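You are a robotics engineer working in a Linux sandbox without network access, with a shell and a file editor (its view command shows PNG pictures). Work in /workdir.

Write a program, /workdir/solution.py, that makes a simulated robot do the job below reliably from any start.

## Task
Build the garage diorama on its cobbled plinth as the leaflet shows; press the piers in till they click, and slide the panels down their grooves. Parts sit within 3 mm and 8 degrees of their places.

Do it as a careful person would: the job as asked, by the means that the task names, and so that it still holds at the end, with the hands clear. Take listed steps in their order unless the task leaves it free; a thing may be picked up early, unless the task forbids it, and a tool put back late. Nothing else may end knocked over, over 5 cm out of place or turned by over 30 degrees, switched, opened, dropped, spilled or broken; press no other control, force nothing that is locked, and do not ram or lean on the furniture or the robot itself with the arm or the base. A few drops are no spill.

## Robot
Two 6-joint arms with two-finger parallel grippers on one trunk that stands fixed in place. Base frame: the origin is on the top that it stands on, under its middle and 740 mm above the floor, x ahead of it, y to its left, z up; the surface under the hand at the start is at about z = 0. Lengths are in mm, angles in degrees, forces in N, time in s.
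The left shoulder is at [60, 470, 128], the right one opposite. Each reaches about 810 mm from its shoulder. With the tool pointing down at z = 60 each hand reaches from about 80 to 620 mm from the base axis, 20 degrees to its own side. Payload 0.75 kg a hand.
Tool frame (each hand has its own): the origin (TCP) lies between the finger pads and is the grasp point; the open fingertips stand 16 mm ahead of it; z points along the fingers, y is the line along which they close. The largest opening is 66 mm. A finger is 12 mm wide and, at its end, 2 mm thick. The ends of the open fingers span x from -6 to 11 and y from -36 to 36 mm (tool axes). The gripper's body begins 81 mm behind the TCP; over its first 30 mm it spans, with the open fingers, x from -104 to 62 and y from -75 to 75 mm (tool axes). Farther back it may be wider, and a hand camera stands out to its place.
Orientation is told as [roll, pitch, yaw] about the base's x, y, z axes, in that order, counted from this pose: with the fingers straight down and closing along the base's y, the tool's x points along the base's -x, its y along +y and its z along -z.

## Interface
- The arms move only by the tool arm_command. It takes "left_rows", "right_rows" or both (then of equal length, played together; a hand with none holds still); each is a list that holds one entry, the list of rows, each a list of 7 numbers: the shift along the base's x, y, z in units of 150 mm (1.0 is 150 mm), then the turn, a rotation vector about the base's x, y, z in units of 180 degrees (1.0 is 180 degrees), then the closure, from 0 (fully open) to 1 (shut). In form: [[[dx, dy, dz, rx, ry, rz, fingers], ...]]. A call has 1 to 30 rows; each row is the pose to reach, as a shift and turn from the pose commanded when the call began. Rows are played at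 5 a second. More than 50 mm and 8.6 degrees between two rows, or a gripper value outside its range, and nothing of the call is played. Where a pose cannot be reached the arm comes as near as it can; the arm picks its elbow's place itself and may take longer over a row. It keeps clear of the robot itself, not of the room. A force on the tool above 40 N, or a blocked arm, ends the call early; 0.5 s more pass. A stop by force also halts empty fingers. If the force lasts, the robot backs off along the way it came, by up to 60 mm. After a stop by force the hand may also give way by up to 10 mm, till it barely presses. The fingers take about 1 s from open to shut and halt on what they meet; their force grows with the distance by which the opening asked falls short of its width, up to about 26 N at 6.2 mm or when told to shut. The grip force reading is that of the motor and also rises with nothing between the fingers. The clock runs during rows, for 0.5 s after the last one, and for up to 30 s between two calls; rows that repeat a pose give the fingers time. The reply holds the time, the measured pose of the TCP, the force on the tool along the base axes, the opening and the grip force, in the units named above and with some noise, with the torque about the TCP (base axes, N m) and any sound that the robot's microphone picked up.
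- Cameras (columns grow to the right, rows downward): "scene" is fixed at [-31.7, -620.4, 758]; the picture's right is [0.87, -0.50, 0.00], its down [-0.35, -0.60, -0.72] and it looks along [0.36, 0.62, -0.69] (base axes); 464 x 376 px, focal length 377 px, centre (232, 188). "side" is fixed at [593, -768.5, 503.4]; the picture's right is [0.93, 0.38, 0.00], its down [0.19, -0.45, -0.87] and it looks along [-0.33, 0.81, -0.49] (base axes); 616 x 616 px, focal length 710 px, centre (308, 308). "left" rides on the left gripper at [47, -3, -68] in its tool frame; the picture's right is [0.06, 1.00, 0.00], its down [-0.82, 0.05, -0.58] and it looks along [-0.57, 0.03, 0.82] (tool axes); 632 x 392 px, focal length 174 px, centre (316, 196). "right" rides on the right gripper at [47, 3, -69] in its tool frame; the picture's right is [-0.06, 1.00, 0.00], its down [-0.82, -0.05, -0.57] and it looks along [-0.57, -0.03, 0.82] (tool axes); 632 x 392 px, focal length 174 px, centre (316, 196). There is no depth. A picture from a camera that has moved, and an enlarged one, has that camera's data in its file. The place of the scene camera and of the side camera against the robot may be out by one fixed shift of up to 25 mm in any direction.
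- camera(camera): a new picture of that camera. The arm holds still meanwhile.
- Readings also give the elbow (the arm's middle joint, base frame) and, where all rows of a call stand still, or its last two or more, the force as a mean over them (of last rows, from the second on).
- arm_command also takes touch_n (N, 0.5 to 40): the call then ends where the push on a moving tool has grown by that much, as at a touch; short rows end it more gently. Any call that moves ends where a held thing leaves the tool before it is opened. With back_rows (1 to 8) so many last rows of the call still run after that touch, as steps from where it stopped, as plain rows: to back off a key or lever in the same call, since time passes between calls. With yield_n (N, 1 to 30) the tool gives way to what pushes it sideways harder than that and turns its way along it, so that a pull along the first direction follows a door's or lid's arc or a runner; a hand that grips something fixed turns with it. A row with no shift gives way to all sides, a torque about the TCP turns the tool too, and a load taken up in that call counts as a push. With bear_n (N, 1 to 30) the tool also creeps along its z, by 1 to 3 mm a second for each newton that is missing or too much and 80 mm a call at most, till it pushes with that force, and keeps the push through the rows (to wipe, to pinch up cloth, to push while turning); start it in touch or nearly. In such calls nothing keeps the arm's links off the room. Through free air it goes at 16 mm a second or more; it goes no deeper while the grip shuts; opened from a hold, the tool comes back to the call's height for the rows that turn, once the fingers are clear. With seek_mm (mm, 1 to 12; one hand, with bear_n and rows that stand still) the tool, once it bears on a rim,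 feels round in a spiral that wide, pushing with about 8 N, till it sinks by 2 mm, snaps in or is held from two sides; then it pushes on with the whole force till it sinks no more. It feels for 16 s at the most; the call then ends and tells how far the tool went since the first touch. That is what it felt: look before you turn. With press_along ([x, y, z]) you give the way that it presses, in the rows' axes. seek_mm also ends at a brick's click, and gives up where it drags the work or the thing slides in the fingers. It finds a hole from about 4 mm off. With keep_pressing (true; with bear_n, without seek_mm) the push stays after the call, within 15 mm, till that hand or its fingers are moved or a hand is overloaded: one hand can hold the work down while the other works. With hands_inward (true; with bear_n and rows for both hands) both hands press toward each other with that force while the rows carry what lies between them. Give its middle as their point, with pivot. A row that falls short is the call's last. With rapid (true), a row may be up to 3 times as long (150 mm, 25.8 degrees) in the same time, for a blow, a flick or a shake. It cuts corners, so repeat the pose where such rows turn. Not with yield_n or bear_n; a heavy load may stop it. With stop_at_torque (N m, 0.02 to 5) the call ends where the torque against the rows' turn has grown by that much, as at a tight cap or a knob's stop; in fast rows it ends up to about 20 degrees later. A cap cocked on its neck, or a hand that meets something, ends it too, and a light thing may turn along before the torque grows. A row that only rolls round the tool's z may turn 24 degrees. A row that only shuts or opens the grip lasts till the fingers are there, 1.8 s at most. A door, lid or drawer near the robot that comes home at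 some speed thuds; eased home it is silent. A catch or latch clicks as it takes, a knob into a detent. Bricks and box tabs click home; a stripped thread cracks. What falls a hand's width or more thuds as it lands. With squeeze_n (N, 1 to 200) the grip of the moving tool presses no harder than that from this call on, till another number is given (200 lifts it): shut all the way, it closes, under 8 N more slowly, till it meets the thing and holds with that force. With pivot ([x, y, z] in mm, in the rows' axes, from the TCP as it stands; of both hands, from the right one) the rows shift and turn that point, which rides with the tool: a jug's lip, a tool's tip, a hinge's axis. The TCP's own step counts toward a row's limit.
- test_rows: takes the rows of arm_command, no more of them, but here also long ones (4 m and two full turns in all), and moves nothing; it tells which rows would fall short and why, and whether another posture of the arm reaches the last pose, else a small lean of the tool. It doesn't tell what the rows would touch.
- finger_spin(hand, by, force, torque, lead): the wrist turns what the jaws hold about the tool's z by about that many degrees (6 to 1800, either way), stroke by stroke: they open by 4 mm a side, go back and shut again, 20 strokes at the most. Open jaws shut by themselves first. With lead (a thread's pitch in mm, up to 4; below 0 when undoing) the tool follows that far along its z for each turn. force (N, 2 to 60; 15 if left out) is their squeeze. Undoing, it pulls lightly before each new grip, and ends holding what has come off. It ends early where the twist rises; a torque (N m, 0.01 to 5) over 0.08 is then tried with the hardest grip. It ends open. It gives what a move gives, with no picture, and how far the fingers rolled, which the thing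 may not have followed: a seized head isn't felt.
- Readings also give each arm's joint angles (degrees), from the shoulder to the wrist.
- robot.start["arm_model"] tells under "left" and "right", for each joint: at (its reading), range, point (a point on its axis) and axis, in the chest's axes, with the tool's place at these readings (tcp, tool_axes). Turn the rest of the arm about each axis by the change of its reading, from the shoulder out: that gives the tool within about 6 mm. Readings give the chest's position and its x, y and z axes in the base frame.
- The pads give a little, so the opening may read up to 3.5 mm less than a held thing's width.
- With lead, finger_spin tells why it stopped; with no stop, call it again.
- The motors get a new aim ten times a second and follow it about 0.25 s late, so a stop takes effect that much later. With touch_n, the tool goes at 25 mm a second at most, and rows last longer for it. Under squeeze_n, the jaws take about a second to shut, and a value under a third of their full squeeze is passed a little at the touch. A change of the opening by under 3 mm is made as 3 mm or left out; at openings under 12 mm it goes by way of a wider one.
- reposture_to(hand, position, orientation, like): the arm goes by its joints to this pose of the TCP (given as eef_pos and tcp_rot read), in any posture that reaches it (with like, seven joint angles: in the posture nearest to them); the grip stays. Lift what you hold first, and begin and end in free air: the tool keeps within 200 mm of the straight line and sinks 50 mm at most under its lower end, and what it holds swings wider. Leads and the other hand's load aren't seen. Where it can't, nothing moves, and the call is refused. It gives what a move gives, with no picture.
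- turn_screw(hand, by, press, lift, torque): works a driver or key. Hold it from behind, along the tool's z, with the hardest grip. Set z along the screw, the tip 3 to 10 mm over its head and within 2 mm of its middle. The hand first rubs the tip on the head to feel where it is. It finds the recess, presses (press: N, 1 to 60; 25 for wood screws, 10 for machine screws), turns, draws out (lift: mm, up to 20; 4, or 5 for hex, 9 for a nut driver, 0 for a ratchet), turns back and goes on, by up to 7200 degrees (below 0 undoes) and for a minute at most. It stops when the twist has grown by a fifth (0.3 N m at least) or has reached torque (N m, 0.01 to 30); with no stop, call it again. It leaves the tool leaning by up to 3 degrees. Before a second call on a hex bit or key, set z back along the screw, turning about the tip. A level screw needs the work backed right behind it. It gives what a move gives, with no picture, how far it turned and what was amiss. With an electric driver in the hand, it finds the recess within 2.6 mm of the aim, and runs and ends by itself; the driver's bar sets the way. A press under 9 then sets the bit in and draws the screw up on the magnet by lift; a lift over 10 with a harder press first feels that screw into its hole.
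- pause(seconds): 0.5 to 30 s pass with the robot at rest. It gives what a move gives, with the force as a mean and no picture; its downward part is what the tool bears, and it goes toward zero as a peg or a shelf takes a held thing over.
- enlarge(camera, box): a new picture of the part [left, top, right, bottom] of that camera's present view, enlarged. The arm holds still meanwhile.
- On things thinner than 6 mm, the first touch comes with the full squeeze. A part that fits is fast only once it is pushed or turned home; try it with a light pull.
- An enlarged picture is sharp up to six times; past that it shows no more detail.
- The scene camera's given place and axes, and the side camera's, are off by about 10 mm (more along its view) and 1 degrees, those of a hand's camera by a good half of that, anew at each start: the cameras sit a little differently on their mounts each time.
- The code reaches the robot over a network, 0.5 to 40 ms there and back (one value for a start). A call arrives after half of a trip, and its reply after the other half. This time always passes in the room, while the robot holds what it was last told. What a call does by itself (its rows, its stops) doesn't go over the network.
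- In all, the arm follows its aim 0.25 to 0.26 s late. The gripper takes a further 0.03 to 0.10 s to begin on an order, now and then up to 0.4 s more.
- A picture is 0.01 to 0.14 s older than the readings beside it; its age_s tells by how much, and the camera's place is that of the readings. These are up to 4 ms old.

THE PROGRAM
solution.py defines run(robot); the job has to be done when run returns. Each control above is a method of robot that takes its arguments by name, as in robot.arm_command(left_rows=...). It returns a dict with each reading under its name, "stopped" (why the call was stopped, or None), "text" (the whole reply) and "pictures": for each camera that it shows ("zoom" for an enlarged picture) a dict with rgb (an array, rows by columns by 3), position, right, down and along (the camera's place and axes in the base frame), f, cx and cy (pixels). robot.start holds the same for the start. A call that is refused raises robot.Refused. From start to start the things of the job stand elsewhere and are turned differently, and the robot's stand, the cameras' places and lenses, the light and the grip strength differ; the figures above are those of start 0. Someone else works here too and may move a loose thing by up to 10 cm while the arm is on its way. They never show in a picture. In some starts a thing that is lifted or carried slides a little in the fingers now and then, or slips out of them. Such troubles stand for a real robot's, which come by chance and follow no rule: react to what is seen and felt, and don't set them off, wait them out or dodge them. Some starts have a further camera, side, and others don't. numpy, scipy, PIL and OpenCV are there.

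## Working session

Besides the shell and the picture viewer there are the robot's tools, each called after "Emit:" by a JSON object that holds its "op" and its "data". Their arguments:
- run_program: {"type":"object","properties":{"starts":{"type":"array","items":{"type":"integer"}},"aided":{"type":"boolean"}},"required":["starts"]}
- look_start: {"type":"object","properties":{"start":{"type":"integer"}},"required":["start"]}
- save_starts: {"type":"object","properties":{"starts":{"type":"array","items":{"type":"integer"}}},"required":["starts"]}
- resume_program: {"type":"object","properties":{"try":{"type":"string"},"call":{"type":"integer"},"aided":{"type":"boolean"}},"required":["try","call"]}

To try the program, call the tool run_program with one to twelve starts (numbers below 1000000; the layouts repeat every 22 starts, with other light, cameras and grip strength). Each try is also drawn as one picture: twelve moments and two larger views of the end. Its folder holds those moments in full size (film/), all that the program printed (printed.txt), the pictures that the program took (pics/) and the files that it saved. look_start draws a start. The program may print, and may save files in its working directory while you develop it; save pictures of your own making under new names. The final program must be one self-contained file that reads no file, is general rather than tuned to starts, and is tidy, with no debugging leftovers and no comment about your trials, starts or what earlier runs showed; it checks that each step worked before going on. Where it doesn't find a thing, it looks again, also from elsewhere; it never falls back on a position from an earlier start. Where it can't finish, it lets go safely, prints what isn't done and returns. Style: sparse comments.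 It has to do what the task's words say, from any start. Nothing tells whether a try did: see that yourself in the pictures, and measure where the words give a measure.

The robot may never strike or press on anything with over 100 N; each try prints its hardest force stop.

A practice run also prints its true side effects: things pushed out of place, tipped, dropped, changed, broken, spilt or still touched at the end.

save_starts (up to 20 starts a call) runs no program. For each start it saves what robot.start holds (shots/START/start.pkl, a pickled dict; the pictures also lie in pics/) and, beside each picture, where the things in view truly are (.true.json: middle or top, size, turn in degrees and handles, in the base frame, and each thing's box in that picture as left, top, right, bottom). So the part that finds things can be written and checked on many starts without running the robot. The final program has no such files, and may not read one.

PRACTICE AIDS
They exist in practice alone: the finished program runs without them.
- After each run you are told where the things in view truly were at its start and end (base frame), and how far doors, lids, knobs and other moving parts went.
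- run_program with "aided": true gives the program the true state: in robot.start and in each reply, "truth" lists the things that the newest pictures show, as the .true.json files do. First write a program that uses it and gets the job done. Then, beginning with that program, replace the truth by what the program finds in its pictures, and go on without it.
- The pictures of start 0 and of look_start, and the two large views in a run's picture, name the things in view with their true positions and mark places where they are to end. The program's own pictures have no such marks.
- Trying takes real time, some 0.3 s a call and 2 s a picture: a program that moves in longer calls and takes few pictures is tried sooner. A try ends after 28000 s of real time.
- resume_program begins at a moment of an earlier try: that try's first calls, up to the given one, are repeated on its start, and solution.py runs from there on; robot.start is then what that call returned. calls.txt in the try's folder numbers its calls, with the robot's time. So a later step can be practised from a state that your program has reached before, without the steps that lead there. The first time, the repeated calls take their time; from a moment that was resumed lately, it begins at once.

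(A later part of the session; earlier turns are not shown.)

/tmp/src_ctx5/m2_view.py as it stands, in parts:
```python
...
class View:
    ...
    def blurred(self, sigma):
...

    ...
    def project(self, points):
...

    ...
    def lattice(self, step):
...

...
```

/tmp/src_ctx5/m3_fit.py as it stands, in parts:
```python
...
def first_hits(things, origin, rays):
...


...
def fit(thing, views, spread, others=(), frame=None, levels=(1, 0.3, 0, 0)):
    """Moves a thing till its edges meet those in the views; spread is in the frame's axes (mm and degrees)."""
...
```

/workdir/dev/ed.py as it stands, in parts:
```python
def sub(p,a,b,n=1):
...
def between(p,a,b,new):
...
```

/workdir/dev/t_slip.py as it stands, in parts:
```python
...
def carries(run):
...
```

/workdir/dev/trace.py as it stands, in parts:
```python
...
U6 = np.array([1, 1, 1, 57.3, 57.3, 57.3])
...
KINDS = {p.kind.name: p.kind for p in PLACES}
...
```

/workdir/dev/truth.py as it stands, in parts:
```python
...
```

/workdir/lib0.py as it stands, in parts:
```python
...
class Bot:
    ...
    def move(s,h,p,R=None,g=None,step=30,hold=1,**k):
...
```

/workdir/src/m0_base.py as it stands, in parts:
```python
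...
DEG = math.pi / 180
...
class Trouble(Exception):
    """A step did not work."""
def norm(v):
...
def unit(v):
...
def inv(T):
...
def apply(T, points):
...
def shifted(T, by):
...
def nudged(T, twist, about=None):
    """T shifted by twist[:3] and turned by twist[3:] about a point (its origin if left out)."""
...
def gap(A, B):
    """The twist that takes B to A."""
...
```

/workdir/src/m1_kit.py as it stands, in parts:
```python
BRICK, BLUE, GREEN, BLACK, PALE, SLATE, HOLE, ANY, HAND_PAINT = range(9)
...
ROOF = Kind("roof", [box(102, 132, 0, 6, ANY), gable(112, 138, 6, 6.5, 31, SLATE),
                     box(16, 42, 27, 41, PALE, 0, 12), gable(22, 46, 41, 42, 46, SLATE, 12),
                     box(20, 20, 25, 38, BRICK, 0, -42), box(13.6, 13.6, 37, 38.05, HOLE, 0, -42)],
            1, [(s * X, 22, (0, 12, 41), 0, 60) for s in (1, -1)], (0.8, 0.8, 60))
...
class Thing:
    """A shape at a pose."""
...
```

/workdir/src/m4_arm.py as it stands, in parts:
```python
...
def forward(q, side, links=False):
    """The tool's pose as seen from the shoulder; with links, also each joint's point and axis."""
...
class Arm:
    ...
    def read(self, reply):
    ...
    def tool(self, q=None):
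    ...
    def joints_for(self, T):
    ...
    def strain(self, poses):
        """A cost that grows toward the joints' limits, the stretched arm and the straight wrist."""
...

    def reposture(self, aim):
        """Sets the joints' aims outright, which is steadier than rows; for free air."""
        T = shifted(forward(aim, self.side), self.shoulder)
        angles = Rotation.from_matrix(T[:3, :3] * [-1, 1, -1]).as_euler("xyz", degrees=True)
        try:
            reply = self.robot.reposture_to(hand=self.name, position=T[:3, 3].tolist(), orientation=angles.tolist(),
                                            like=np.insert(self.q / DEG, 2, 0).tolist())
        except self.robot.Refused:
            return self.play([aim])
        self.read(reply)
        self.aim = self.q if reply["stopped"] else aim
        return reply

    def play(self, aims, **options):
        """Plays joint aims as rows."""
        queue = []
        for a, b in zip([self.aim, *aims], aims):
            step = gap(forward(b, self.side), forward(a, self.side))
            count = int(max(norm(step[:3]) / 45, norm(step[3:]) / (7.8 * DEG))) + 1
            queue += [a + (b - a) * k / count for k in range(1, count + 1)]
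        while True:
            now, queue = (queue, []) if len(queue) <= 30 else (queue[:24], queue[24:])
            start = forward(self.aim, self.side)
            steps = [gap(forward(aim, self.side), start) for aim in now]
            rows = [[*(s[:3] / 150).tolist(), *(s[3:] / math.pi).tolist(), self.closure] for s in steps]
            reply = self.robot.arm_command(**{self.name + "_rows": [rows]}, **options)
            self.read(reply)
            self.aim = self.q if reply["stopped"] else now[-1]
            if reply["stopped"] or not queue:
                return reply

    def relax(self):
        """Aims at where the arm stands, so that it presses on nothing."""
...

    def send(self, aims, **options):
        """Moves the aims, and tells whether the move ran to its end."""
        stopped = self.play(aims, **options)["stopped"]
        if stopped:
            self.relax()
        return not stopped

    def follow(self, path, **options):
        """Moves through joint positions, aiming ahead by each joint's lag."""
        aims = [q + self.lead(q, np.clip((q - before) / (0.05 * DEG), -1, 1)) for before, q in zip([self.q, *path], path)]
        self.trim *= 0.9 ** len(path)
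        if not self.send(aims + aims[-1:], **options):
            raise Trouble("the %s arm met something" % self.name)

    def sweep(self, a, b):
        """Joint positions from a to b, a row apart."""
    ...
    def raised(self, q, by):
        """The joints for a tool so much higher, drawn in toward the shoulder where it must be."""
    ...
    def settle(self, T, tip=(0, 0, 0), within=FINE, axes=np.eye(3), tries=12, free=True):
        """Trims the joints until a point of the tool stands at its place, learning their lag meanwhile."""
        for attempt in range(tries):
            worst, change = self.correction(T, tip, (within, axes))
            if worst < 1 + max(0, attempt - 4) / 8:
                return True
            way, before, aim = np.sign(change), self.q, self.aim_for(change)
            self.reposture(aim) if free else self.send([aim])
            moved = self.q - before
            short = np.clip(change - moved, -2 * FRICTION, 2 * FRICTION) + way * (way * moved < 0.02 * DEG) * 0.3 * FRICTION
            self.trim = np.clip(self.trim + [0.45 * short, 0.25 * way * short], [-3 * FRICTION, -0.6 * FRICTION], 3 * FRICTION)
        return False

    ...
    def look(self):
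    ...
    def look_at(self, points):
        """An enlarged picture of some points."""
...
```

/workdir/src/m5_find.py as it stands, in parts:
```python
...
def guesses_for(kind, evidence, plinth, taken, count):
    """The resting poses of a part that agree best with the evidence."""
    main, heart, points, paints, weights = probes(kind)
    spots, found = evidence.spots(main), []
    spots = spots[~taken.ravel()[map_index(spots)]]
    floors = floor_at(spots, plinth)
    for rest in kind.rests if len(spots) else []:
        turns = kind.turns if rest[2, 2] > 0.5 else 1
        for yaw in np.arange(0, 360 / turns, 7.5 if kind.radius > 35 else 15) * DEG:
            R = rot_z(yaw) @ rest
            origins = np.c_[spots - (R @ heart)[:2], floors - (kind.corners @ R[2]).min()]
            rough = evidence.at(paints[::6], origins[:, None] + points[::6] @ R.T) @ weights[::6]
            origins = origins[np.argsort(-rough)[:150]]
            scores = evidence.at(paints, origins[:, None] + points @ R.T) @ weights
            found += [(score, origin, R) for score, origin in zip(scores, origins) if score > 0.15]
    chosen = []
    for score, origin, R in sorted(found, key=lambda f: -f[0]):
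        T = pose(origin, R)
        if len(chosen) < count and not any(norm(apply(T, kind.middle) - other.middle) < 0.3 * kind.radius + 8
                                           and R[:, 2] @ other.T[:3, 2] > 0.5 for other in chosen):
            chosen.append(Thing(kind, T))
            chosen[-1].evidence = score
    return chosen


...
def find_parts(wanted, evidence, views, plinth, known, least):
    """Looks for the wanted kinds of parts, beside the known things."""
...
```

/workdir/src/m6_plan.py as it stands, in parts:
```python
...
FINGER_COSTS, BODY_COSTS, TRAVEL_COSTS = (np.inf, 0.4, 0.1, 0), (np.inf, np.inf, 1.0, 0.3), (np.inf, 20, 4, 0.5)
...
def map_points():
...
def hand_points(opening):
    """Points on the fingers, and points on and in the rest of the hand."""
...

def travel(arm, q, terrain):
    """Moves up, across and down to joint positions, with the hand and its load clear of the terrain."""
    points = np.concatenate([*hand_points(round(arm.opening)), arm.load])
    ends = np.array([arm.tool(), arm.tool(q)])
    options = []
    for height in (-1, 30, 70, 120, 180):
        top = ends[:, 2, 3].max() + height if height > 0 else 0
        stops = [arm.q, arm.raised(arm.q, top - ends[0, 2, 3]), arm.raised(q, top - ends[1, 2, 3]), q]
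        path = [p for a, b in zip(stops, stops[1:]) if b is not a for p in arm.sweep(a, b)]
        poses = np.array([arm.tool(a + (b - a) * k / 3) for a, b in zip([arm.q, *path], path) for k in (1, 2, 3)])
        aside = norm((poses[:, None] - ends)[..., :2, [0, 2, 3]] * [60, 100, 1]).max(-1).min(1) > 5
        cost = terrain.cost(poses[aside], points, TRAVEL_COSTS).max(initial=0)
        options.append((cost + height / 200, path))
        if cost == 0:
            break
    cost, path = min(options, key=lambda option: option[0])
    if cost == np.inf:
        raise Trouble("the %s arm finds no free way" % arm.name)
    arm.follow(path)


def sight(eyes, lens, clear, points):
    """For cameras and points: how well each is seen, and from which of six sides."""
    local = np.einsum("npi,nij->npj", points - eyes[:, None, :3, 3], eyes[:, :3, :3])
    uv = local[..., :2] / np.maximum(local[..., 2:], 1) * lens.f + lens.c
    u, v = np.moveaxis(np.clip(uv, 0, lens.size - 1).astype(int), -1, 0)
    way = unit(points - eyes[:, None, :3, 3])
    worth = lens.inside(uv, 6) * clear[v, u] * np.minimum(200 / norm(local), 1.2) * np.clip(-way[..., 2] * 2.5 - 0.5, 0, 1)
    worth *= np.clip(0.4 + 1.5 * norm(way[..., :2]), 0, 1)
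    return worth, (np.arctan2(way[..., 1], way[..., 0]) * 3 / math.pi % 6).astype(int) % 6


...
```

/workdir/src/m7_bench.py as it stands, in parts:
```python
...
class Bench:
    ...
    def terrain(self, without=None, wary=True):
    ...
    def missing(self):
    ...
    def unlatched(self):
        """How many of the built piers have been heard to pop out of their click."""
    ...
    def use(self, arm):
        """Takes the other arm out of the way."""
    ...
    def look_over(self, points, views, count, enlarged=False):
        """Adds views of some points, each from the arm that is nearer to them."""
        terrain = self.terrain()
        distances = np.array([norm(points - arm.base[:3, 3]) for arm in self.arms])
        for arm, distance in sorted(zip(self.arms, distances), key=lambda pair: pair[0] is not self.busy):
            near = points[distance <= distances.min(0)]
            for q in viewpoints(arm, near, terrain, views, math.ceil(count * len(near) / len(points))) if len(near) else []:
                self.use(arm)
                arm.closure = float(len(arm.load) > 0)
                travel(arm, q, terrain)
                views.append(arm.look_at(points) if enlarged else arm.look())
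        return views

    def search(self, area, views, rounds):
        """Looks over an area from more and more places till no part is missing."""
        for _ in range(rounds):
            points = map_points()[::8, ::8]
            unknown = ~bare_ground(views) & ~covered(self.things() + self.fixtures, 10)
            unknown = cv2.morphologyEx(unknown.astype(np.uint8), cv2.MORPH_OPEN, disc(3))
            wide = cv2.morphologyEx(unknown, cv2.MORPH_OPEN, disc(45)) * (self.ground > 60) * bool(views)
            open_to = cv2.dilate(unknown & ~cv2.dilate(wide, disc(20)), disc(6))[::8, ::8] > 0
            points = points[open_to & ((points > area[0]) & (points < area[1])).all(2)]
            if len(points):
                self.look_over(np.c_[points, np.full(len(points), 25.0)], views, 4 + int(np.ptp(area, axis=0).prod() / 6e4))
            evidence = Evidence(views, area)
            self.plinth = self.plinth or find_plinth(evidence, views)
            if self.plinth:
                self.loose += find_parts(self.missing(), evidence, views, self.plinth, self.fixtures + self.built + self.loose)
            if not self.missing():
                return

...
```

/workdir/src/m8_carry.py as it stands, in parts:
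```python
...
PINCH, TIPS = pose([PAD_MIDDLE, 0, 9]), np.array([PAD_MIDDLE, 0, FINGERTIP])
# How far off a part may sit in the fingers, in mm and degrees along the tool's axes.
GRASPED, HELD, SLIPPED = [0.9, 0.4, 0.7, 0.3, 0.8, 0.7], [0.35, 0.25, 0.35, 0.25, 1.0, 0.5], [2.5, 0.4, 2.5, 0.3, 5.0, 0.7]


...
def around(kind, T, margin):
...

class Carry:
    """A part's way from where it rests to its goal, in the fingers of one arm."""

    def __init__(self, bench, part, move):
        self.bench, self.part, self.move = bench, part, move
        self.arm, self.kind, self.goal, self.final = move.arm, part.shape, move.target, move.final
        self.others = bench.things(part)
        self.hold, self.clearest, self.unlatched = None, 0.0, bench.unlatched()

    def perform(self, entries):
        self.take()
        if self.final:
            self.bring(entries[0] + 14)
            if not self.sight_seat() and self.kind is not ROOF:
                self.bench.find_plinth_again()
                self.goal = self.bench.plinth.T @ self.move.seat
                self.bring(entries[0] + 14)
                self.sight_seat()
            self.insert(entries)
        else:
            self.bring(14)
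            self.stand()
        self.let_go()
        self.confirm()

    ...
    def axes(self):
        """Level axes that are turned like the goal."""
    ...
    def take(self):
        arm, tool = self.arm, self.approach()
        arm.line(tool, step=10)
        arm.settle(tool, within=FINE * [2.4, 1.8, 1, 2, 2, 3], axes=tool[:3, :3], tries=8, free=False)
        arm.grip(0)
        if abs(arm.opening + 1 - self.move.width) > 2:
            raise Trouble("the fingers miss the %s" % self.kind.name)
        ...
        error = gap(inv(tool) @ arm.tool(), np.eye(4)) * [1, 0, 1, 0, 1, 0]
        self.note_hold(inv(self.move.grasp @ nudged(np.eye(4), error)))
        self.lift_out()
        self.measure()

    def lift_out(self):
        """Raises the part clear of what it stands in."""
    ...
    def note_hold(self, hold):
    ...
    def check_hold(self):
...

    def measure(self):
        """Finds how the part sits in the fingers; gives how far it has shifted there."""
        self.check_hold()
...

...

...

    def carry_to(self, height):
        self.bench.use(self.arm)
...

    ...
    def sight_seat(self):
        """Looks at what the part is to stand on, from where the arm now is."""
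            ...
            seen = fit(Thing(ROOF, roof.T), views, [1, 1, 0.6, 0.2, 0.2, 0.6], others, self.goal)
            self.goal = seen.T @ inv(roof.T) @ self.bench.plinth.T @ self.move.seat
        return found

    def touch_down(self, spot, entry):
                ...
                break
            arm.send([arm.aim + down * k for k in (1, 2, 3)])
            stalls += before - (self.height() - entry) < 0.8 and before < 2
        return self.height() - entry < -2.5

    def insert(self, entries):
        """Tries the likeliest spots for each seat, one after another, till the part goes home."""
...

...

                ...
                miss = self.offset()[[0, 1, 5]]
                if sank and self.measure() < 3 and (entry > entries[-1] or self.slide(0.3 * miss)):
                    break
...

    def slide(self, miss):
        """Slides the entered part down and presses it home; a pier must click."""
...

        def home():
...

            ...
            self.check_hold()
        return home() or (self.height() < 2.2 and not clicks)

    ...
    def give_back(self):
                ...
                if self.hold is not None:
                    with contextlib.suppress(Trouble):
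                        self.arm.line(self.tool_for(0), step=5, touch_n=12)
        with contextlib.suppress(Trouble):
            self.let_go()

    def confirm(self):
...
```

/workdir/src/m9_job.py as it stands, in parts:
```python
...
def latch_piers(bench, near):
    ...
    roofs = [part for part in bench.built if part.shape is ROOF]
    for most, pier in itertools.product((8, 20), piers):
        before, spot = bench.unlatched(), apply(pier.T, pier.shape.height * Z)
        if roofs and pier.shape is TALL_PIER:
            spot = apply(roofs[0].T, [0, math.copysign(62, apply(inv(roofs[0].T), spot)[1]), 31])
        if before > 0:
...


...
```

```bash
cd /workdir && cat dev/t_slip3.py; echo ------; cat dev/t_slip.py | head -80; echo -----; cat dev/trace.py; echo ----; cat dev/replay.py; ls runs; nproc
```

```text
exec(open('/workdir/dev/t_slip.py').read().split("if __name__")[0])
def feats(view,step,eps):
    image = np.log(view.blurred(step) + 8)
    gy, gx = (g*step for g in np.gradient(image, axis=(0, 1)))
    xx, yy, xy = ((a * b).sum(2) for a, b in ((gx, gx), (gy, gy), (gx, gy)))
    n=(xx+yy+eps)[...,None]
    e=yy[...,None]/n
    return dict(dbl=np.dstack([xx-yy,2*xy])/n, yy=e, yyh=e-cv2.blur(e,(1,int(step*10)|1))[...,None], sgn=gy/np.sqrt(n), both=np.dstack([gy/np.sqrt(n),2*(e-cv2.blur(e,(1,int(step*10)|1))[...,None])]))
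skip={('026_start118',10),('026_start118',167),('026_start118',232),('023_start0',115),('023_start0',169)}
R={}
for run in ('026_start113','026_start117','026_start118','025_start0'):
    for c in carries(run):
        i0,f0=c[0]
        if (run,i0) in skip: continue
        a=f0['views'][0]; hold=inv(a.hand.T)@f0['T0']; kind=KINDS[f0['name']]
        eye=a.T[:3,3]; rays=unit(a.rays(a.lattice(3))@a.T[:3,:3].T)
        th=a.hand.T@hold; reach=kind.cast(th,eye,rays)[0]; ok=reach<np.inf; rays,reach=rays[ok],reach[ok]
        ok=reach<a.hand.shape.cast(a.hand.T,eye,rays)[0]; P=eye+rays[ok]*reach[ok,None]
        P=apply(inv(a.hand.T),np.random.default_rng(0).permutation(P)[:2500])
        for i,f in c[1:3]:
            b=f['views'][0]; down=-b.hand.T[2,:3]
            for blur,eps in ((0.003,0.0005),(0.005,0.0005),(0.005,0.002),(0.008,0.001)):
                Fa,Fb=feats(a,blur*a.f,eps),feats(b,blur*b.f,eps)
                for k in Fa:
                    def S(v,F,d):
                        x=cv2.remap(F[k].astype(np.float32),v.project(apply(v.hand.T,P+d*down))[None].astype(np.float32),None,cv2.INTER_LINEAR)[0].reshape(len(P),-1); return unit((x-x.mean(0)).ravel())
                    A=S(a,Fa,0); s=np.array([A@S(b,Fb,d) for d in (0,-1.5,-2,-3,-4,-6,1.5,2,3,4,6)])
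                    R.setdefault((blur,eps,k),[]).append((s[0],s[0]-s[2],s[0]-s[4],s[0]-s[1:].max(),f0['name']))
for k,r in R.items():
    x=np.array([q[:4] for q in r]); w=np.argsort(x[:,3])[:3]
    print(k,'id',np.percentile(x[:,0],[0,10,50]),'2mm',np.percentile(x[:,1],[0,10,50]),'4mm',np.percentile(x[:,2],[0,10,50]),'worst',np.percentile(x[:,3],[0,10]),[r[j][4][:6] for j in w])
------
exec(open('/workdir/dev/lib.py').read())
import sys
def grain(view, step):
    image = np.log(view.blurred(step) + 8)
    gy, gx = np.gradient(image, axis=(0, 1))
    xx, yy, xy = ((a * b).sum(2) * step ** 2 for a, b in ((gx, gx), (gy, gy), (gx, gy)))
    return np.dstack([xx - yy, 2 * xy]) / (xx + yy + EPS)[..., None]
EPS=float(os.environ.get('EPS',0.002)) if 'os' in dir() else 0.002
def carries(run):
    F=load_fits(run); out=[]; last=None
    for i,f in enumerate(F):
        if f['who']=='approach': 
            if not out or out[-1]: out.append([])
        elif f['who']=='measure' and f['n']!=last: out[-1].append((i,f)); last=f['n']
    return [c for c in out if c]
def compare(kind,hold,a,b,motions):
    rays=unit(a.rays(a.lattice(3))@a.T[:3,:3].T); eye=a.T[:3,3]
    th=Thing(kind,a.hand.T@hold)
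    reach=kind.cast(th.T,eye,rays)[0]; ok=reach<np.inf; rays,reach=rays[ok],reach[ok]
    ok=reach<a.hand.shape.cast(a.hand.T,eye,rays)[0]; P=eye+rays[ok]*reach[ok,None]
    def sample(v,pts,g): return cv2.remap(g,v.project(pts)[None].astype(np.float32),None,cv2.INTER_LINEAR)[0]
    ga,gb=grain(a,0.004*a.f),grain(b,0.004*b.f); P=P[::len(P)//5000+1]
    A=sample(a,P,ga); out=[]
    for m in motions:
        M=b.hand.T@nudged(np.eye(4),np.array(m)*[1,1,1,DEG,DEG,DEG],PINCH[:3,3])@inv(a.hand.T)
        B=sample(b,apply(M,P),gb); out.append((A*B).sum()/np.sqrt((A*A).sum()*(B*B).sum()))
    return np.array(out)
if __name__=='__main__':
  for run in sys.argv[1:]:
    for c in carries(run):
        i0,f0=c[0]; a=f0['views'][0]; hold=inv(a.hand.T)@f0['T0']; kind=KINDS[f0['name']]
        mo=[(0,0,0,0,0,0),(1,0,0,0,0,0),(0,0,1.5,0,0,0),(3,0,0,0,0,0),(0,0,4,0,0,0),(0,0,0,0,4,0)]
        r=[compare(kind,hold,a,f['views'][0],mo) for i,f in c[1:9]]
        print(i0,f0['name'][:11].ljust(11),' '.join('%.2f'%x[0] for x in r),'|',(r[0][1:]/r[0][0]).round(2))
-----


# ---- development tracing ----
import pickle, time, json, traceback, os
np.set_printoptions(suppress=True, linewidth=200, precision=2)
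U6 = np.array([1, 1, 1, 57.3, 57.3, 57.3])
TR = dict(robot=None, n=0, fits=[], bench=None, label='')
def note(*a): open('trace.txt', 'a').write('%4d %6.1f ' % (TR['robot'].n, TR['robot'].t) + ' '.join(str(x) for x in a) + '\n')
class Logged:
    def __init__(s, robot, n=0):
        s.robot = robot; s.start = robot.start; s.Refused = robot.Refused; s.log = []; s.n = n; s.t = 0
    def __getattr__(s, name):
        def call(**k):
            try: r = getattr(s.robot, name)(**k)
            except s.Refused as e: note('   !! REFUSED', name, str(e)[:150]); raise
            s.n += 1; s.t = r.get('time', s.t)
            s.log.append(dict(n=s.n, name=name, args=k, reply={a: b for a, b in r.items() if a != 'pictures'}))
            x = ' | '.join(l for l in r.get('text', '').split('\n') if 'heard' in l)
            if r.get('stopped') or x: note('   !!', r.get('stopped') or '', x)
            return r
        return call
def save(name, o): pickle.dump(o, open(name + '.pkl', 'wb'))
def vdict(v):
    d = dict(v.__dict__); d.pop('clear', 0); h = d.pop('hand'); d['tool'] = h.T; d['opening'] = 2 * abs(h.shape.solids[0][0][0, 1]) - 1
    d['rgb'] = cv2.imencode('.png', d['rgb'])[1]; return d
def tdict(t): return (getattr(t.shape, 'name', 'plinth' if t.shape is PLINTH else 'seat'), t.T.copy())
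def adict(a): return {k: v for k, v in a.__dict__.items() if k not in ('robot', 'lens')}
def bdict(b):
    return dict(arms=[adict(a) for a in b.arms], busy=b.busy and b.busy.name, plinth=b.plinth and b.plinth.T, fixtures=[t.T for t in b.fixtures], loose=[tdict(t) for t in b.loose],
                built=[tdict(t) for t in b.built], bare=np.packbits(b.bare), ground=np.round(b.ground).astype(np.uint16), n=TR['robot'].n)
def wrap(owner, name, before=None, after=None):
    f = owner[name] if isinstance(owner, dict) else getattr(owner, name)
    def g(*a, **k):
        c = before(*a, **k) if before else None
        try: r = f(*a, **k)
        except Trouble as e:
            if not hasattr(e, 'told'): e.told = 1; note('   TROUBLE in', name, e)
            raise
        if after: after(r, c, *a, **k)
        return r
    if isinstance(owner, dict): owner[name] = g
    else: setattr(owner, name, g)
def fit_after(r, T0, thing, views, spread, others=(), frame=None, levels=None):
    import sys
    who = [sys._getframe(k).f_code.co_name for k in range(2, 8)]; who = [w for w in who if w in ('approach', 'measure', 'track', 'sight_seat', 'confirm', 'inspect')]
    if not who: return
    F = frame if frame is not None else pose(thing.middle); p = F[:3, 3] if who[0] in ('sight_seat', 'track') else apply(T0, (0, 0, 0))
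    d = np.r_[(apply(thing.T @ inv(T0), p) - p) @ F[:3, :3], gap(thing.T, T0)[3:] @ F[:3, :3]] * U6
    note('   fit#%d' % len(TR['fits']), who[0], '%.2f' % thing.fit, d)
    TR['fits'].append(dict(who=who[0], name=tdict(thing)[0], T0=T0, T=thing.T, fit=thing.fit, views=[vdict(v) for v in views], spread=spread, others=[tdict(t) for t in others], frame=frame, n=TR['robot'].n))
wrap(globals(), 'fit', lambda thing, *a, **k: thing.T.copy(), fit_after)
def desc(T): return 'lean %.0f az %.0f' % (np.arccos(-T[2, 2]) / DEG, math.atan2(-T[1, 0], -T[0, 0]) / DEG)
def chose(c, _, bench, place, avoid):
    m = c.move; note('MOVE', c.kind.name, c.arm.name, 'cost %.1f' % m.cost, c.part.middle.round(), desc(c.part.T @ m.turn @ m.grasp), '->', m.target[:3, 3].round(), desc(m.target @ m.grasp), 'goal' if m.final else 'STATION', '' if m.wary else 'UNWARY')
wrap(globals(), 'choose', None, chose)
def step_begin(bench, place, *a):
    k = PLACES.index(place); TR.setdefault('states', {})[k] = bdict(bench); note('==== step', k, place.kind.name); TR['label'] += ' %d:' % k
wrap(globals(), 'install', step_begin)
def touched(r, c, s, aim, entry):
    note('   touch', r, 'aim', aim * [1, 1, 57.3], 'off', s.offset() * U6 - [0, 0, entry, 0, 0, 0], 'Fz %.0f' % s.arm.force[2], 'calls', TR['robot'].n - c); TR['label'] += 'i' if r else '.'
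wrap(Arm, 'settle', lambda *a, **k: TR['robot'].n, lambda r, c, a, T, tip=(0, 0, 0), *x, **k: note('        settle', r, TR['robot'].n - c, a.miss(T, tip) * U6, 'q3 %.0f' % (a.q[2] / DEG)))
wrap(Carry, 'touch_down', lambda *a: TR['robot'].n, touched)
wrap(Carry, 'slide', None, lambda r, c, s, miss: note('   slide', r, s.offset() * U6, 'F', s.arm.force, 'unlatched', s.bench.unlatched()))
wrap(globals(), 'press', lambda b, *a: b.unlatched(), lambda r, c, b, spot, *a: (note('   press', spot.round(), c, '->', b.unlatched()), TR.__setitem__('label', TR['label'] + 'p')))
wrap(Carry, 'take', None, lambda r, c, s, *a: note('   took', 'w %.1f' % s.arm.opening, gap(s.hold, inv(s.move.grasp)) * U6))
for name in ('approach', 'bring', 'let_go', 'confirm', 'insert', 'stand', 'perform'): wrap(Carry, name)
wrap(Carry, 'give_back', lambda s: (note('   GIVE BACK', s.hold is not None), TR.__setitem__('label', TR['label'] + 'G')))
wrap(Bench, 'find_plinth_again', lambda b: b.plinth.T, lambda r, c, b: (note('   PLINTH AGAIN', gap(b.plinth.T, c) * U6), TR.__setitem__('label', TR['label'] + 'P')))
wrap(Carry, 'stand', None, lambda *a: TR.__setitem__('label', TR['label'] + '*'))
def searched(r, c, b, area, views, rounds):
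    TR['searches'] = TR.get('searches', 0) + 1; TR['label'] += 'S'
    save('search%d' % TR['searches'], dict(views=[vdict(v) for v in views], area=area, bench=c))
    note('searched', np.ravel(area).round(), len(views), 'views; missing', [k.name for k in b.missing()])
    for t in b.loose: note('     ', t.shape.name, t.middle.round(1), 'up', t.T[:3, 2], 'yaw %.0f' % (heading(t.T) / DEG), 'fit %.2f' % t.fit)
    if b.missing(): print('missing', [k.name for k in b.missing()])
wrap(Bench, 'search', lambda b, *a: bdict(b), searched)
KINDS = {p.kind.name: p.kind for p in PLACES}
def restore(bench, D):
    for a, d in zip(bench.arms, D['arms']): a.__dict__.update(d); a.load = np.zeros((0, 3))
    bench.busy = {a.name: a for a in bench.arms}.get(D['busy']); bench.plinth = Thing(PLINTH, D['plinth'])
    bench.fixtures = [Thing(s, T) for s, T in zip((ARM_BASE, ARM_BASE, MAST), D['fixtures'])]
    bench.loose, bench.built = ([Thing(KINDS[n], T) for n, T in D[k]] for k in ('loose', 'built'))
    bench.bare = np.unpackbits(D['bare']).reshape(MAP_SIZE) > 0; bench.ground = D['ground'].astype(np.float32)
    if 'clicks' not in D['arms'][0]: bench.arms[0].clicks = sum(t.shape.clicks for t in bench.built)
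real_run = run
def run(robot):
    TR['robot'] = robot = Logged(robot); t0 = time.time(); G = globals(); save('start', {k: v for k, v in robot.start.items() if k != 'pictures'})
    if 'RESUME' in G:
        import zlib, base64
        k, D = pickle.loads(zlib.decompress(base64.b64decode(RESUME))); robot.n = D['n']
        for n in ('left', 'right'):
            robot.start.setdefault('pictures', {}).setdefault(n, dict(rgb=np.zeros((392, 632, 3), np.uint8), f=174, cx=316, cy=196, right=X, down=Y, along=Z, position=X))
        def survey(b):
            restore(b, D)
            for a in b.arms: a.lens.f = a.lens_f
        Bench.survey = survey
        inst = install
        G['install'] = lambda bench, place, *a: inst(bench, place, *a) if PLACES.index(place) >= k else None
    if 'LAST' in G:
        inst2 = G['install']
        def limited(bench, place, *a):
            if PLACES.index(place) > LAST: TR.setdefault('states', {})[PLACES.index(place)] = bdict(bench); raise Trouble('dev stop')
            return inst2(bench, place, *a)
        G['install'] = limited
    wrap(Bench, '__init__', None, lambda r, c, b, robot: [setattr(a, 'lens_f', a.lens.f) for a in b.arms])
    try: real_run(robot)
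    except Exception: print(traceback.format_exc()[-900:])
    finally:
        print(TR['label'], '| calls', robot.n, 't', robot.t, 'real %.0f' % (time.time() - t0))
        save('log', robot.log); save('fits', TR['fits']); save('states', TR.get('states', {}))
----
# replay a run's replies to its own (or the present) program: from replay import *; R=Replay(run)
import pickle,glob,json,os,cv2,numpy as np
class Diverged(BaseException): pass
class Replay:
    class Refused(Exception): pass
    def __init__(s,run):
        d='/workdir/runs/'+run; s.log=pickle.load(open(d+'/log.pkl','rb')); s.k=0
        fs=sorted(glob.glob(d+'/pics/*.png'),key=lambda f:int(os.path.basename(f).split('_')[0]))
        s.pics=[f for f in fs if not os.path.basename(f).startswith('000')]
        if os.path.exists(d+'/start.pkl'): s.start=pickle.load(open(d+'/start.pkl','rb'))
        else: s.start=pickle.load(open('/workdir/shots/%s/start.pkl'%run.split('start')[1],'rb'))
        s.start['pictures']={n:s.pic(d+'/pics/000_%s.png'%n) for n in ('left','right')}
    def pic(s,f): return dict(json.load(open(f[:-3]+'json')),rgb=cv2.imread(f)[...,::-1].copy())
    def __getattr__(s,name):
        def call(**k):
            if s.k>=len(s.log) or s.log[s.k]['name']!=name: raise Diverged(s.k,name)
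            r=dict(s.log[s.k]['reply']); s.k+=1
            if name in ('camera','enlarge'): r['pictures']={k['camera'] if name=='camera' else 'zoom':s.pic(s.pics.pop(0))}
            return r
        return call
002_start1
004_start2
005_start2
006_start2
007_start2
007_start9
008_start9
009_start9
010_start2
010_start9
011_start2
011_start9
012_start2
013_start2
014_start2
015_start2
016_start2
017_start2
018_start0
018_start1
018_start3
018_start4
018_start5
018_start6
018_start7
018_start8
019_start2
020_start0
021_start0
022_start0
023_start0
023_start1
023_start3
024_start0
025_start0
026_start111
026_start113
026_start117
026_start118
2
```

```bash
cd /workdir && cat dev/ed.py && cat dev/lib.py && cat dev/t_find.py && cat dev/t_state.py
```

```text
def sub(p,a,b,n=1):
    p='/workdir/'+('src/' if '/' not in p else '')+p; s=open(p).read(); assert s.count(a)>=1,(p,a); open(p,'w').write(s.replace(a,b) if n==0 else s.replace(a,b,n))
def between(p,a,b,new):
    p='/workdir/'+('src/' if '/' not in p else '')+p; s=open(p).read(); i=s.index(a); j=s.index(b,i) if b else len(s); open(p,'w').write(s[:i]+new+s[j:])
import glob,pickle,time
exec(''.join(open(f).read() for f in sorted(glob.glob('/workdir/src/m*.py'))))
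np.set_printoptions(suppress=True,linewidth=220,precision=2)
def obj(cls,d):
    o=cls.__new__(cls); o.__dict__.update(d); return o
def load_survey(run):
    D=pickle.load(open(run+'/survey.pkl','rb'))
    arms=[obj(Arm,a) for a in D['arms']]
    return arms,[fix(obj(View,v),arms[v['camera']=='right'].tool(v['q'])) for v in D['views']]
def fix(v,tool):
    v.level=float(np.log(np.percentile(v.rgb[::4,::4].mean(2),85)+6)); v.hand=Thing(hand_shape(round(min(getattr(v,'opening',66)+1,66))),tool); return v
def load_mosaic(f):
    v=obj(View,pickle.load(open(f+'.pkl','rb'))); v.rgb=np.ascontiguousarray(cv2.imread(f+'.png')[...,::-1]); return fix(v,v.tool)
def show(im,name='v/a.png'): cv2.imwrite('/workdir/'+name,im[...,::-1])
def rect(v,O,U,V,ur,vr,s=10,tick=5,label=''):
    """plane O+u U+v V, u to the right, v up"""
    u=np.arange(ur[0]*s,ur[1]*s+1)/s; w=np.arange(vr[1]*s,vr[0]*s-1,-1)/s
    Pn=np.array(O,float)+u[None,:,None]*np.array(U,float)+w[:,None,None]*np.array(V,float)
    uv=v.project(Pn).astype(np.float32); im=cv2.remap(v.rgb,uv[...,0],uv[...,1],cv2.INTER_CUBIC)
    im=cv2.copyMakeBorder(im,14,16,26,4,cv2.BORDER_CONSTANT,value=(255,255,255)); F=cv2.FONT_HERSHEY_SIMPLEX
    for a in range(int(np.ceil(ur[0])),int(ur[1])+1):
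        x=int(round((a-ur[0])*s))+26
        if a%tick==0: cv2.putText(im,str(a),(x-8,im.shape[0]-1),F,.33,(0,0,0))
        if a%tick==0 or s>=6: im[-16:-16+(6 if a%tick==0 else 3),x]=0
        if a%tick==0:
            for b in range(int(np.ceil(vr[0]/tick))*tick,int(vr[1])+1,tick):
                y=int(round((vr[1]-b)*s))+14; im[y-1:y+2,x]=(0,255,255); im[y,x-1:x+2]=(0,255,255)
    for b in range(int(np.ceil(vr[0])),int(vr[1])+1):
        y=int(round((vr[1]-b)*s))+14
        if b%tick==0: cv2.putText(im,str(b),(0,y+3),F,.3,(0,0,0))
        if b%tick==0 or s>=6: im[y,26-(5 if b%tick==0 else 2):26]=0
    cv2.putText(im,label,(28,11),F,.4,(200,0,0)); return im
def tile(ims,W=1560):
    rows=[[]]
    for im in ims:
        if sum(i.shape[1] for i in rows[-1])+im.shape[1]>W: rows.append([])
        rows[-1].append(im)
    out=[]
    for r in rows:
        h=max(i.shape[0] for i in r); R=np.hstack([np.pad(i,((0,h-i.shape[0]),(0,0),(0,0)),constant_values=255) for i in r]); out.append(R)
    w=max(o.shape[1] for o in out)
    return np.vstack([np.pad(o,((0,0),(0,w-o.shape[1]),(0,0)),constant_values=255) for o in out])
def prect(v,T,O,U,V,*a,**k): return rect(v,apply(T,O),T[:3,:3]@np.array(U,float),T[:3,:3]@np.array(V,float),*a,**k)
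def overlay(v,things,crop=None,scale=1,col=(0,255,255)):
    im=v.rgb.copy(); o=np.zeros(2)
    if crop is not None:
        uv=v.project(apply(crop.T,crop.shape.corners)); m=.12*(uv.max(0)-uv.min(0)).max()+4
        lo=np.clip(uv.min(0)-m,0,v.size-2).astype(int); hi=np.clip(uv.max(0)+m,lo+2,v.size).astype(int); im=im[lo[1]:hi[1],lo[0]:hi[0]]; o=lo
        if scale>20: scale=scale/max(im.shape[:2])
    im=cv2.resize(im,None,fx=scale,fy=scale,interpolation=cv2.INTER_CUBIC)
    for t in things:
        P=apply(t.T,t.shape.marks[:,0]); d=P-v.T[:3,3]; r=norm(d); ok=t.shape.cast(t.T,v.T[:3,3],d/r[:,None])[0]>r-.4
        ok&=((P-v.T[:3,3])@v.T[:3,2]>5)
        for p in ((v.project(P[ok])-o+.5)*scale-.5): 
            if abs(p).max()<1e4: cv2.circle(im,(int(p[0]*16),int(p[1]*16)),12,col,-1,cv2.LINE_AA,4)
    return im
KINDS={p.kind.name:p.kind for p in PLACES}; KINDS['plinth']=PLINTH
def vload(d):
    d=dict(d); d['rgb']=cv2.imdecode(d['rgb'],1); v=obj(View,d); return fix(v,v.tool)
def tload(t): return Thing(KINDS[t[0]],t[1])
def load_fits(run):
    F=pickle.load(open('/workdir/runs/%s/fits.pkl'%run,'rb'))
    for f in F: f['views']=[vload(v) for v in f['views']]; f['others']=[tload(t) for t in f['others']]
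    return F
def label(im,s): im=np.ascontiguousarray(im); cv2.putText(im,s,(4,14),cv2.FONT_HERSHEY_SIMPLEX,.45,(255,255,0),1,cv2.LINE_AA); return im
U6=np.array([1,1,1,57.3,57.3,57.3])
def load_search(run,k=1):
    D=pickle.load(open('/workdir/runs/%s/search%d.pkl'%(run,k),'rb')); return [vload(v) for v in D['views']],D
def scores(v,thing,others,scale=1):
    points,normal,paints,weight=outline(thing,v,others); uv=v.project(points)
    slope,score=edge_profiles(v,uv,normal,paints,.8); s=score[:,12:19].max(1)
    im=cv2.resize(v.rgb,None,fx=scale,fy=scale,interpolation=cv2.INTER_CUBIC)
    for p,a,w in zip((uv+.5)*scale,s,weight): cv2.circle(im,(int(p[0]),int(p[1])),3 if w>.5 else 1,(int(255*(1-min(1,a/.7))),int(255*min(1,a/.7)),0),-1)
    return im
exec(open('/workdir/dev/lib.py').read()); exec(open('/workdir/dev/truth.py').read())
import sys,os
KIT=[p.kind for p in PLACES]
RIV=[]; _fg=fit_guess
def fit_guess(*a): r=_fg(*a); RIV.append(r); return r
for run in sys.argv[1:]:
    run=run.replace('runs/','').split('/')[0]; s=int(run.split('start')[1]); T=truth(s%22); t0=time.time(); RIV.clear()
    views=load_search(run)[0] if os.path.exists('runs/%s/search1.pkl'%run) else load_survey('runs/'+run)[1]
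    E=Evidence(views); pl=find_plinth(E,views); found=find_parts(KIT,E,views,pl,[Thing(ARM_BASE,pose([-295,455,0])),Thing(ARM_BASE,pose([-295,-485,0])),Thing(MAST,pose([-355,-15,0]))],0.2)
    ok=[]; odd=[]
    for f in found:
        m=[t for t in T if t.shape is f.shape and norm(t.middle-f.middle)<(8 if t.down else 2.5)]
        (ok if m or f.shape is SHORT_PIER else odd).append(f)
    d=lambda f:'%s%s%.2f/%.2f'%(f.shape.name[:7],f.middle[:2].round().astype(int),f.fit,f.evidence)
    print(run,'%dv %.0fs'%(len(views),time.time()-t0),'plinth %.2f'%pl.fit,'n',len(found),'| weakest',' '.join(d(f) for f in sorted(ok,key=lambda t:t.fit)[:2]),'ev',d(min(ok,key=lambda t:t.evidence)),
      '| false',' '.join(d(f) for f in sorted([r for r in RIV if not any(overlap(r,f) for f in ok)],key=lambda t:-t.fit)[:2]))
    if odd: print('    ?? ',' '.join(d(f) for f in odd))
    miss=[(t.shape.name,t.middle.round()) for t in T if not any(f.shape is t.shape and norm(t.middle-f.middle)<8 for f in found)]
    if miss: print('    missed',miss)
# usage: t_state.py RUN STEP : plan the rest offline from a saved state
exec(open('/workdir/dev/lib.py').read())
import sys
def desc(T): return 'lean %.0f az %.0f'%(np.arccos(-T[2,2])/DEG, math.atan2(-T[1,0],-T[0,0])/DEG)
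def bench_from(D):
    b=obj(Bench,{'search':lambda *a:0}); b.arms=[obj(Arm,dict(a,clicks=0,load=np.zeros((0,3)))) for a in D['arms']]; b.busy=None; b.plinth=Thing(PLINTH,D['plinth'])
    b.fixtures=[Thing(s,T) for s,T in zip((ARM_BASE,ARM_BASE,MAST),D['fixtures'])]
    b.loose,b.built=([tload(t) for t in D[k]] for k in ('loose','built'))
    b.bare=np.unpackbits(D['bare']).reshape(MAP_SIZE)>0; b.ground=D['ground'].astype(np.float32)
    b.floor=np.float32(MAT_TOP)*(np.abs(map_points())<MAT_HALF).all(2); return b
def simulate(b,first,last=18,verbose=True):
    out=[]
    for place in PLACES[first:last]:
        for k in range(5):
            t=time.time()
            try: c=choose(b,place,[])
            except Trouble as e: print('NO PLAN',e); out.append('NONE'); break
            m=c.move; part=c.part
            if verbose: print('%-12s %-5s cost %.1f %s %s | %s | %s at %s up %s (%.1fs)'%(place.kind.name[:12],m.arm.name,m.cost,part.middle.round(),desc(part.T@m.turn@m.grasp),desc(m.target@m.grasp),'goal' if m.final else 'station',m.target[:3,3].round(),m.target[:3,2].round(1),time.time()-t),'' if m.wary else 'UNWARY')
            if k==0: out.append('%s %.1f'%(place.kind.name[:5],m.cost))
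            part.T=m.target
            if m.final: b.loose.remove(part); b.built.append(part); break
            out[-1]+='*'
    return out
if __name__=='__main__':
    k=int(sys.argv[2]); simulate(bench_from(pickle.load(open('/workdir/runs/%s/states.pkl'%sys.argv[1],'rb'))[k]),k,int(sys.argv[3]) if sys.argv[3:] else 18)
```

```bash
cd /workdir && cat > /tmp/e1.py <<'EOF'
exec(open('/workdir/dev/ed.py').read())
# search threshold
sub('m7_bench.py','''        for _ in range(rounds):
            points = map_points()[::8, ::8]''','''        for least in (0.3, 0.28, 0.26)[:rounds]:
            points = map_points()[::8, ::8]''')
sub('m7_bench.py','''                self.loose += find_parts(self.missing(), evidence, views, self.plinth, self.fixtures + self.built + self.loose)''',
'''                known = self.fixtures + self.built + self.loose
                self.loose += find_parts(self.missing(), evidence, views, self.plinth, known, least)''')
sub('m5_find.py','if score > 0.15]','if score > 0.1]')
sub('m7_bench.py','''                self.use(arm)
                arm.closure = float(len(arm.load) > 0)
                travel(arm, q, terrain)
                views.append(arm.look_at(points) if enlarged else arm.look())''',
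'''                with contextlib.suppress(Trouble):
                    self.use(arm)
                    arm.closure = float(len(arm.load) > 0)
                    travel(arm, q, terrain)
                    views.append(arm.look_at(points) if enlarged else arm.look())''')
# travel with detours
between('m6_plan.py','def travel(arm, q, terrain):','def sight(eyes','''def routes(arm, q):
    """Ways to joint positions, each with a toll: direct, then higher and higher, then round about."""
    start, end = arm.tool()[2, 3], arm.tool(q)[2, 3]
    for height in (-1, 30, 70, 120, 180):
        top = max(start, end) + height if height > 0 else 0
        up, over = arm.raised(arm.q, top - start), arm.raised(q, top - end)
        yield height / 200, [arm.q, up, over, q]
    for aside in np.random.default_rng(0).normal(size=(60, 6)) * 30 * DEG:
        via = (up + over) / 2 + aside
        if arm.strain(arm.tool(via)) < np.inf and np.abs(arm.joints_for(arm.tool(via)) - via).max() < DEG:
            yield 2 + norm(aside), [arm.q, up, via, over, q]


def travel(arm, q, terrain):
    """Moves to joint positions, with the hand and its load clear of the terrain."""
    points = np.concatenate([*hand_points(round(arm.opening)), arm.load])
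    ends = np.array([arm.tool(), arm.tool(q)])
    best, way = np.inf, None
    for toll, stops in routes(arm, q):
        if toll < best:
            path = [p for a, b in zip(stops, stops[1:]) if b is not a for p in arm.sweep(a, b)]
            poses = np.array([arm.tool(a + (b - a) * k / 3) for a, b in zip([arm.q, *path], path) for k in (1, 2, 3)])
            aside = norm((poses[:, None] - ends)[..., :2, [0, 2, 3]] * [60, 100, 1]).max(-1).min(1) > 5
            cost = toll + terrain.cost(poses[aside], points, TRAVEL_COSTS).max(initial=0)
            best, way = (cost, path) if cost < best else (best, way)
        elif best < 5:
            break
    if way is None:
        raise Trouble("the %s arm finds no free way" % arm.name)
    arm.follow(way)


''')
# force stop in settle
sub('m4_arm.py','''            self.reposture(aim) if free else self.send([aim])
''','''            if not (self.reposture(aim) if free else self.send([aim])):
                raise Trouble("the %s arm met something" % self.name)
''')
between('m4_arm.py','    def reposture(self, aim):','    def play(self','''    def reposture(self, aim):
        """Sets the joints' aims outright, which is steadier than rows; for free air."""
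        T = shifted(forward(aim, self.side), self.shoulder)
        angles = Rotation.from_matrix(T[:3, :3] * [-1, 1, -1]).as_euler("xyz", degrees=True)
        try:
            reply = self.robot.reposture_to(hand=self.name, position=T[:3, 3].tolist(), orientation=angles.tolist(),
                                            like=np.insert(self.q / DEG, 2, 0).tolist())
        except self.robot.Refused:
            return self.play([aim])
        self.read(reply)
        self.aim = self.q if reply["stopped"] else aim
        return not reply["stopped"]

''')
sub('m4_arm.py','"""Plays joint aims as rows."""','"""Plays joint aims as rows, and tells whether they ran to their end."""')
sub('m4_arm.py','''            if reply["stopped"] or not queue:
                return reply
''','''            if reply["stopped"] or not queue:
                return not reply["stopped"]
''')
between('m4_arm.py','    def send(self','    def follow(self','''    def send(self, aims, **options):
        """Like play, but eases off after a stop."""
        finished = self.play(aims, **options)
        if not finished:
            self.relax()
        return finished

''')
# imprint
sub('m8_carry.py','''# How far off a part may sit in the fingers, in mm and degrees along the tool's axes.
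GRASPED, HELD, SLIPPED = [0.9, 0.4, 0.7, 0.3, 0.8, 0.7], [0.35, 0.25, 0.35, 0.25, 1.0, 0.5], [2.5, 0.4, 2.5, 0.3, 5.0, 0.7]
''','''# How far off a part may sit in the fingers, in mm and degrees along the tool's axes.
GRASPED = [0.9, 0.4, 0.7, 0.3, 0.8, 0.7]
''')
sub('m8_carry.py','''class Carry:
''','''def level_edges(view):
    """How much a picture's texture runs along its rows, which changes little with the light."""
    step = 0.007 * view.f
    down, right = ((g ** 2).sum(2) for g in np.gradient(np.log(view.blurred(step) + 8) * step, axis=(0, 1)))
    share = down / (down + right + 0.001)
    return share - cv2.blur(share, (1, int(10 * step) | 1))


class Imprint:
    """The look of a part in the fingers, by which later views tell how it has slid or turned there."""

    def __init__(self, view, part):
        eye, rays = view.T[:3, 3], unit(view.rays(view.lattice(4)) @ view.T[:3, :3].T)
        reach, paint, _ = first_hits([part, view.hand], eye, rays)
        own = np.random.default_rng(0).permutation(np.flatnonzero((reach < np.inf) & (paint != HAND_PAINT)))[:1500]
        self.points = eye + rays[own] * reach[own, None]
        self.look = self.sample(view, level_edges(view), np.zeros((1, 3)))[0]

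    @staticmethod
    def motion(slip):
        return nudged(np.eye(4), np.array([slip[0], 0, slip[1], 0, slip[2] * DEG, 0]), PINCH[:3, 3])

    def sample(self, view, image, slips):
        uv = view.project([apply(self.motion(slip), self.points) for slip in slips])
        values = cv2.remap(image, uv.astype(np.float32), None, cv2.INTER_LINEAR)
        return unit(values - values.mean(1, keepdims=True))

    def compare(self, view, down):
        """The part's likeliest slip between the pads, if any, and how well its look then agrees."""
        image, chance = level_edges(view), np.random.default_rng(0)
        slips = np.r_[np.outer(np.arange(-8, 12, 0.4), [down[0], down[2], 0]), chance.normal(size=(500, 3)) * [2, 3, 6]]
        for scale in (0.8, 0.4, 0.2, 0.1):
            match = self.sample(view, image, slips) @ self.look
            worth = match - 0.04 * norm(slips / [3, 4, 4])
            best = slips[np.argsort(-worth)[:6]]
            slips = np.r_[best, best.repeat(25, 0) + scale * chance.normal(size=(150, 3)) * [1, 1, 2]]
        still = self.sample(view, image, np.zeros((1, 3)))[0] @ self.look
        return (self.motion(best[0]), match[worth.argmax()]) if worth.max() > still + 0.12 else (None, still)


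class Carry:
''')
sub('m8_carry.py','''        self.hold, self.clearest, self.unlatched = None, 0.0, bench.unlatched()
''','''        self.hold = self.expected = self.imprint = None
        self.views, self.unlatched = [], bench.unlatched()
''')
sub('m8_carry.py','''        self.note_hold(inv(self.move.grasp @ nudged(np.eye(4), error)))
        self.lift_out()
''','''        self.expected = inv(self.move.grasp @ nudged(np.eye(4), error))
        self.note_hold(self.expected)
        self.imprint = Imprint(self.look_in_hand(), Thing(self.kind, self.hold))
        self.lift_out()
''')
between('m8_carry.py','    def measure(self):','    def carry_to(self','''    def look_in_hand(self):
        """A view of the held part, placed in the tool's frame."""
        view = self.arm.look_at(around(self.kind, self.arm.tool() @ self.hold, 8))
        view.T, view.hand.T = self.arm.mount, np.eye(4)
        return view

    def measure(self, free=True):
        """Finds how the part sits in the fingers; gives how far it has shifted there."""
        self.check_hold()
        before, view = self.hold, self.look_in_hand()
        slip, match = self.imprint.compare(view, -self.arm.tool()[2, :3])
        seen = Thing(self.kind, before if slip is None else slip @ before)
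        if slip is not None:
            self.views, self.expected = [], slip @ self.expected
        if free:
            self.views.append(view)
            seen = fit(Thing(self.kind, self.expected), self.views[-3:], GRASPED, (), PINCH)
            if max(seen.fit, match) < 0.15:
                raise Trouble("the %s has turned in the fingers" % self.kind.name)
        if free or slip is not None:
            self.imprint = Imprint(view, seen)
            self.note_hold(seen.T)
        return norm(apply(self.hold, self.kind.corners) - apply(before, self.kind.corners)).max()

''')
sub('m8_carry.py','''            self.goal = seen.T @ inv(roof.T) @ self.bench.plinth.T @ self.move.seat
        return found''','''            self.goal = seen.T @ inv(roof.T) @ self.bench.plinth.T @ self.move.seat
            return found or seen.fit > 0.25
        return found or self.kind is ROOF''')
sub('m8_carry.py','''            if not self.sight_seat() and self.kind is not ROOF:''','''            if not self.sight_seat():''')
sub('m8_carry.py','''            arm.send([arm.aim + down * k for k in (1, 2, 3)])
''','''            if not arm.send([arm.aim + down * k for k in (1, 2, 3)]):
                return False
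''')
sub('m8_carry.py','''        return self.height() - entry < -2.5
''','''        if self.height() - entry < -2.5:
            self.measure(free=False)
        return self.height() - entry < -2.5
''')
sub('m8_carry.py','''                if sank and self.measure() < 3 and (entry > entries[-1] or self.slide(0.3 * miss)):''',
'''                if sank and (entry > entries[-1] or self.slide(0.3 * miss, entry)):''')
sub('m8_carry.py','    def slide(self, miss):','    def slide(self, miss, entry):')
sub('m8_carry.py','''        return home() or (self.height() < 2.2 and not clicks)''','''        return home() or (self.height() < min(entry - 3.5, 5) and not clicks)''')
sub('m9_job.py','itertools.product((8, 20), piers)','itertools.product((12, 28), piers)')
sub('m9_job.py','math.copysign(62,','math.copysign(61,')
EOF
python3 /tmp/e1.py && ./build.sh dev/trace.py && grep -n "stopped\"\]" src/m4_arm.py
```

```text
1994 solution.py
122:        self.aim = self.q if reply["stopped"] else aim
123:        return not reply["stopped"]
139:            self.aim = self.q if reply["stopped"] else now[-1]
140:            if reply["stopped"] or not queue:
141:                return not reply["stopped"]
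```

```bash
cd /workdir && cat > dev/t_slip4.py <<'EOF'
exec(open('/workdir/dev/t_slip.py').read().split("if __name__")[0])
import copy
def inhand(v):
    v=copy.copy(v); v.T=inv(v.hand.T)@v.T; v.hand=Thing(v.hand.shape,np.eye(4)); return v
for run in sys.argv[1:]:
    M=[];t0=time.time();n=0
    for c in carries(run):
        i0,f0=c[0]; a=f0['views'][0]; hold=inv(a.hand.T)@f0['T0']; kind=KINDS[f0['name']]
        im=Imprint(inhand(a),Thing(kind,hold)); views=[inhand(a)]; exp=hold
        for i,f in c[1:]:
            b=f['views'][0]; slip,m=im.compare(inhand(b),-b.hand.T[2,:3]); M.append(m); n+=1
            if slip is not None:
                d=gap(slip@PINCH,PINCH)*U6; print(run,i,f0['name'],'SLIP',d[[0,2,4]],'down',-b.hand.T[2,[0,2]],'m %.2f'%m); hold=slip@hold
            if m<0.35: print(run,i,f0['name'],'low %.2f'%m)
            im=Imprint(inhand(b),Thing(kind,hold))
    print(run,n,np.percentile(M,[0,10,50]),'%.2fs each'%((time.time()-t0)/n))
EOF
OMP_NUM_THREADS=1 python3 dev/t_slip4.py 026_start113 026_start117 026_start118 025_start0 023_start0 023_start1 023_start3
```

```text
026_start113 278 lantern SLIP [-0.21  0.03 -1.11] down [0.65 0.76] m 0.68
026_start113 62 [0.35 0.53 0.7 ] 0.15s each
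026_start117 24 [0.38 0.58 0.76] 0.16s each
026_start118 11 tall pier SLIP [ 0.07  1.84 -1.08] down [0.21 0.98] m 0.74
026_start118 168 short pier SLIP [ 1.66  1.62 -0.68] down [0.95 0.3 ] m 0.61
026_start118 194 door panel SLIP [-0.34  3.57 -1.19] down [0.18 0.98] m 0.52
026_start118 235 yard panel SLIP [ 1.82  2.64 -0.26] down [0.49 0.87] m 0.60
026_start118 268 roof low 0.27
026_start118 272 roof low 0.15
026_start118 303 drum low 0.29
026_start118 387 lantern SLIP [ 0.22  0.4  -2.69] down [0.66 0.75] m 0.44
026_start118 74 [0.15 0.46 0.82] 0.16s each
025_start0 11 door panel low 0.27
025_start0 116 lantern low 0.33
025_start0 118 lantern SLIP [ 0.03  0.56 -1.3 ] down [0.66 0.75] m 0.55
025_start0 31 [0.27 0.42 0.63] 0.13s each
023_start0 120 yard panel SLIP [-0.09  0.13  2.37] down [0.63 0.78] m 0.77
023_start0 122 yard panel SLIP [ 0.02  0.41 -0.55] down [0.65 0.76] m 0.55
023_start0 123 yard panel SLIP [-0.04 -0.05  0.41] down [0.64 0.77] m 0.77
023_start0 124 yard panel SLIP [-0.26  0.05  4.36] down [0.65 0.76] m 0.72
023_start0 174 drum SLIP [-1.76  2.49 -4.64] down [0.27 0.96] m 0.36
023_start0 48 [0.36 0.53 0.7 ] 0.13s each
023_start1 29 tall pier SLIP [-0.07  1.58  0.08] down [0.08 1.  ] m 0.67
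023_start1 37 [0.47 0.52 0.62] 0.11s each
023_start3 10 [0.61 0.71 0.84] 0.16s each
```

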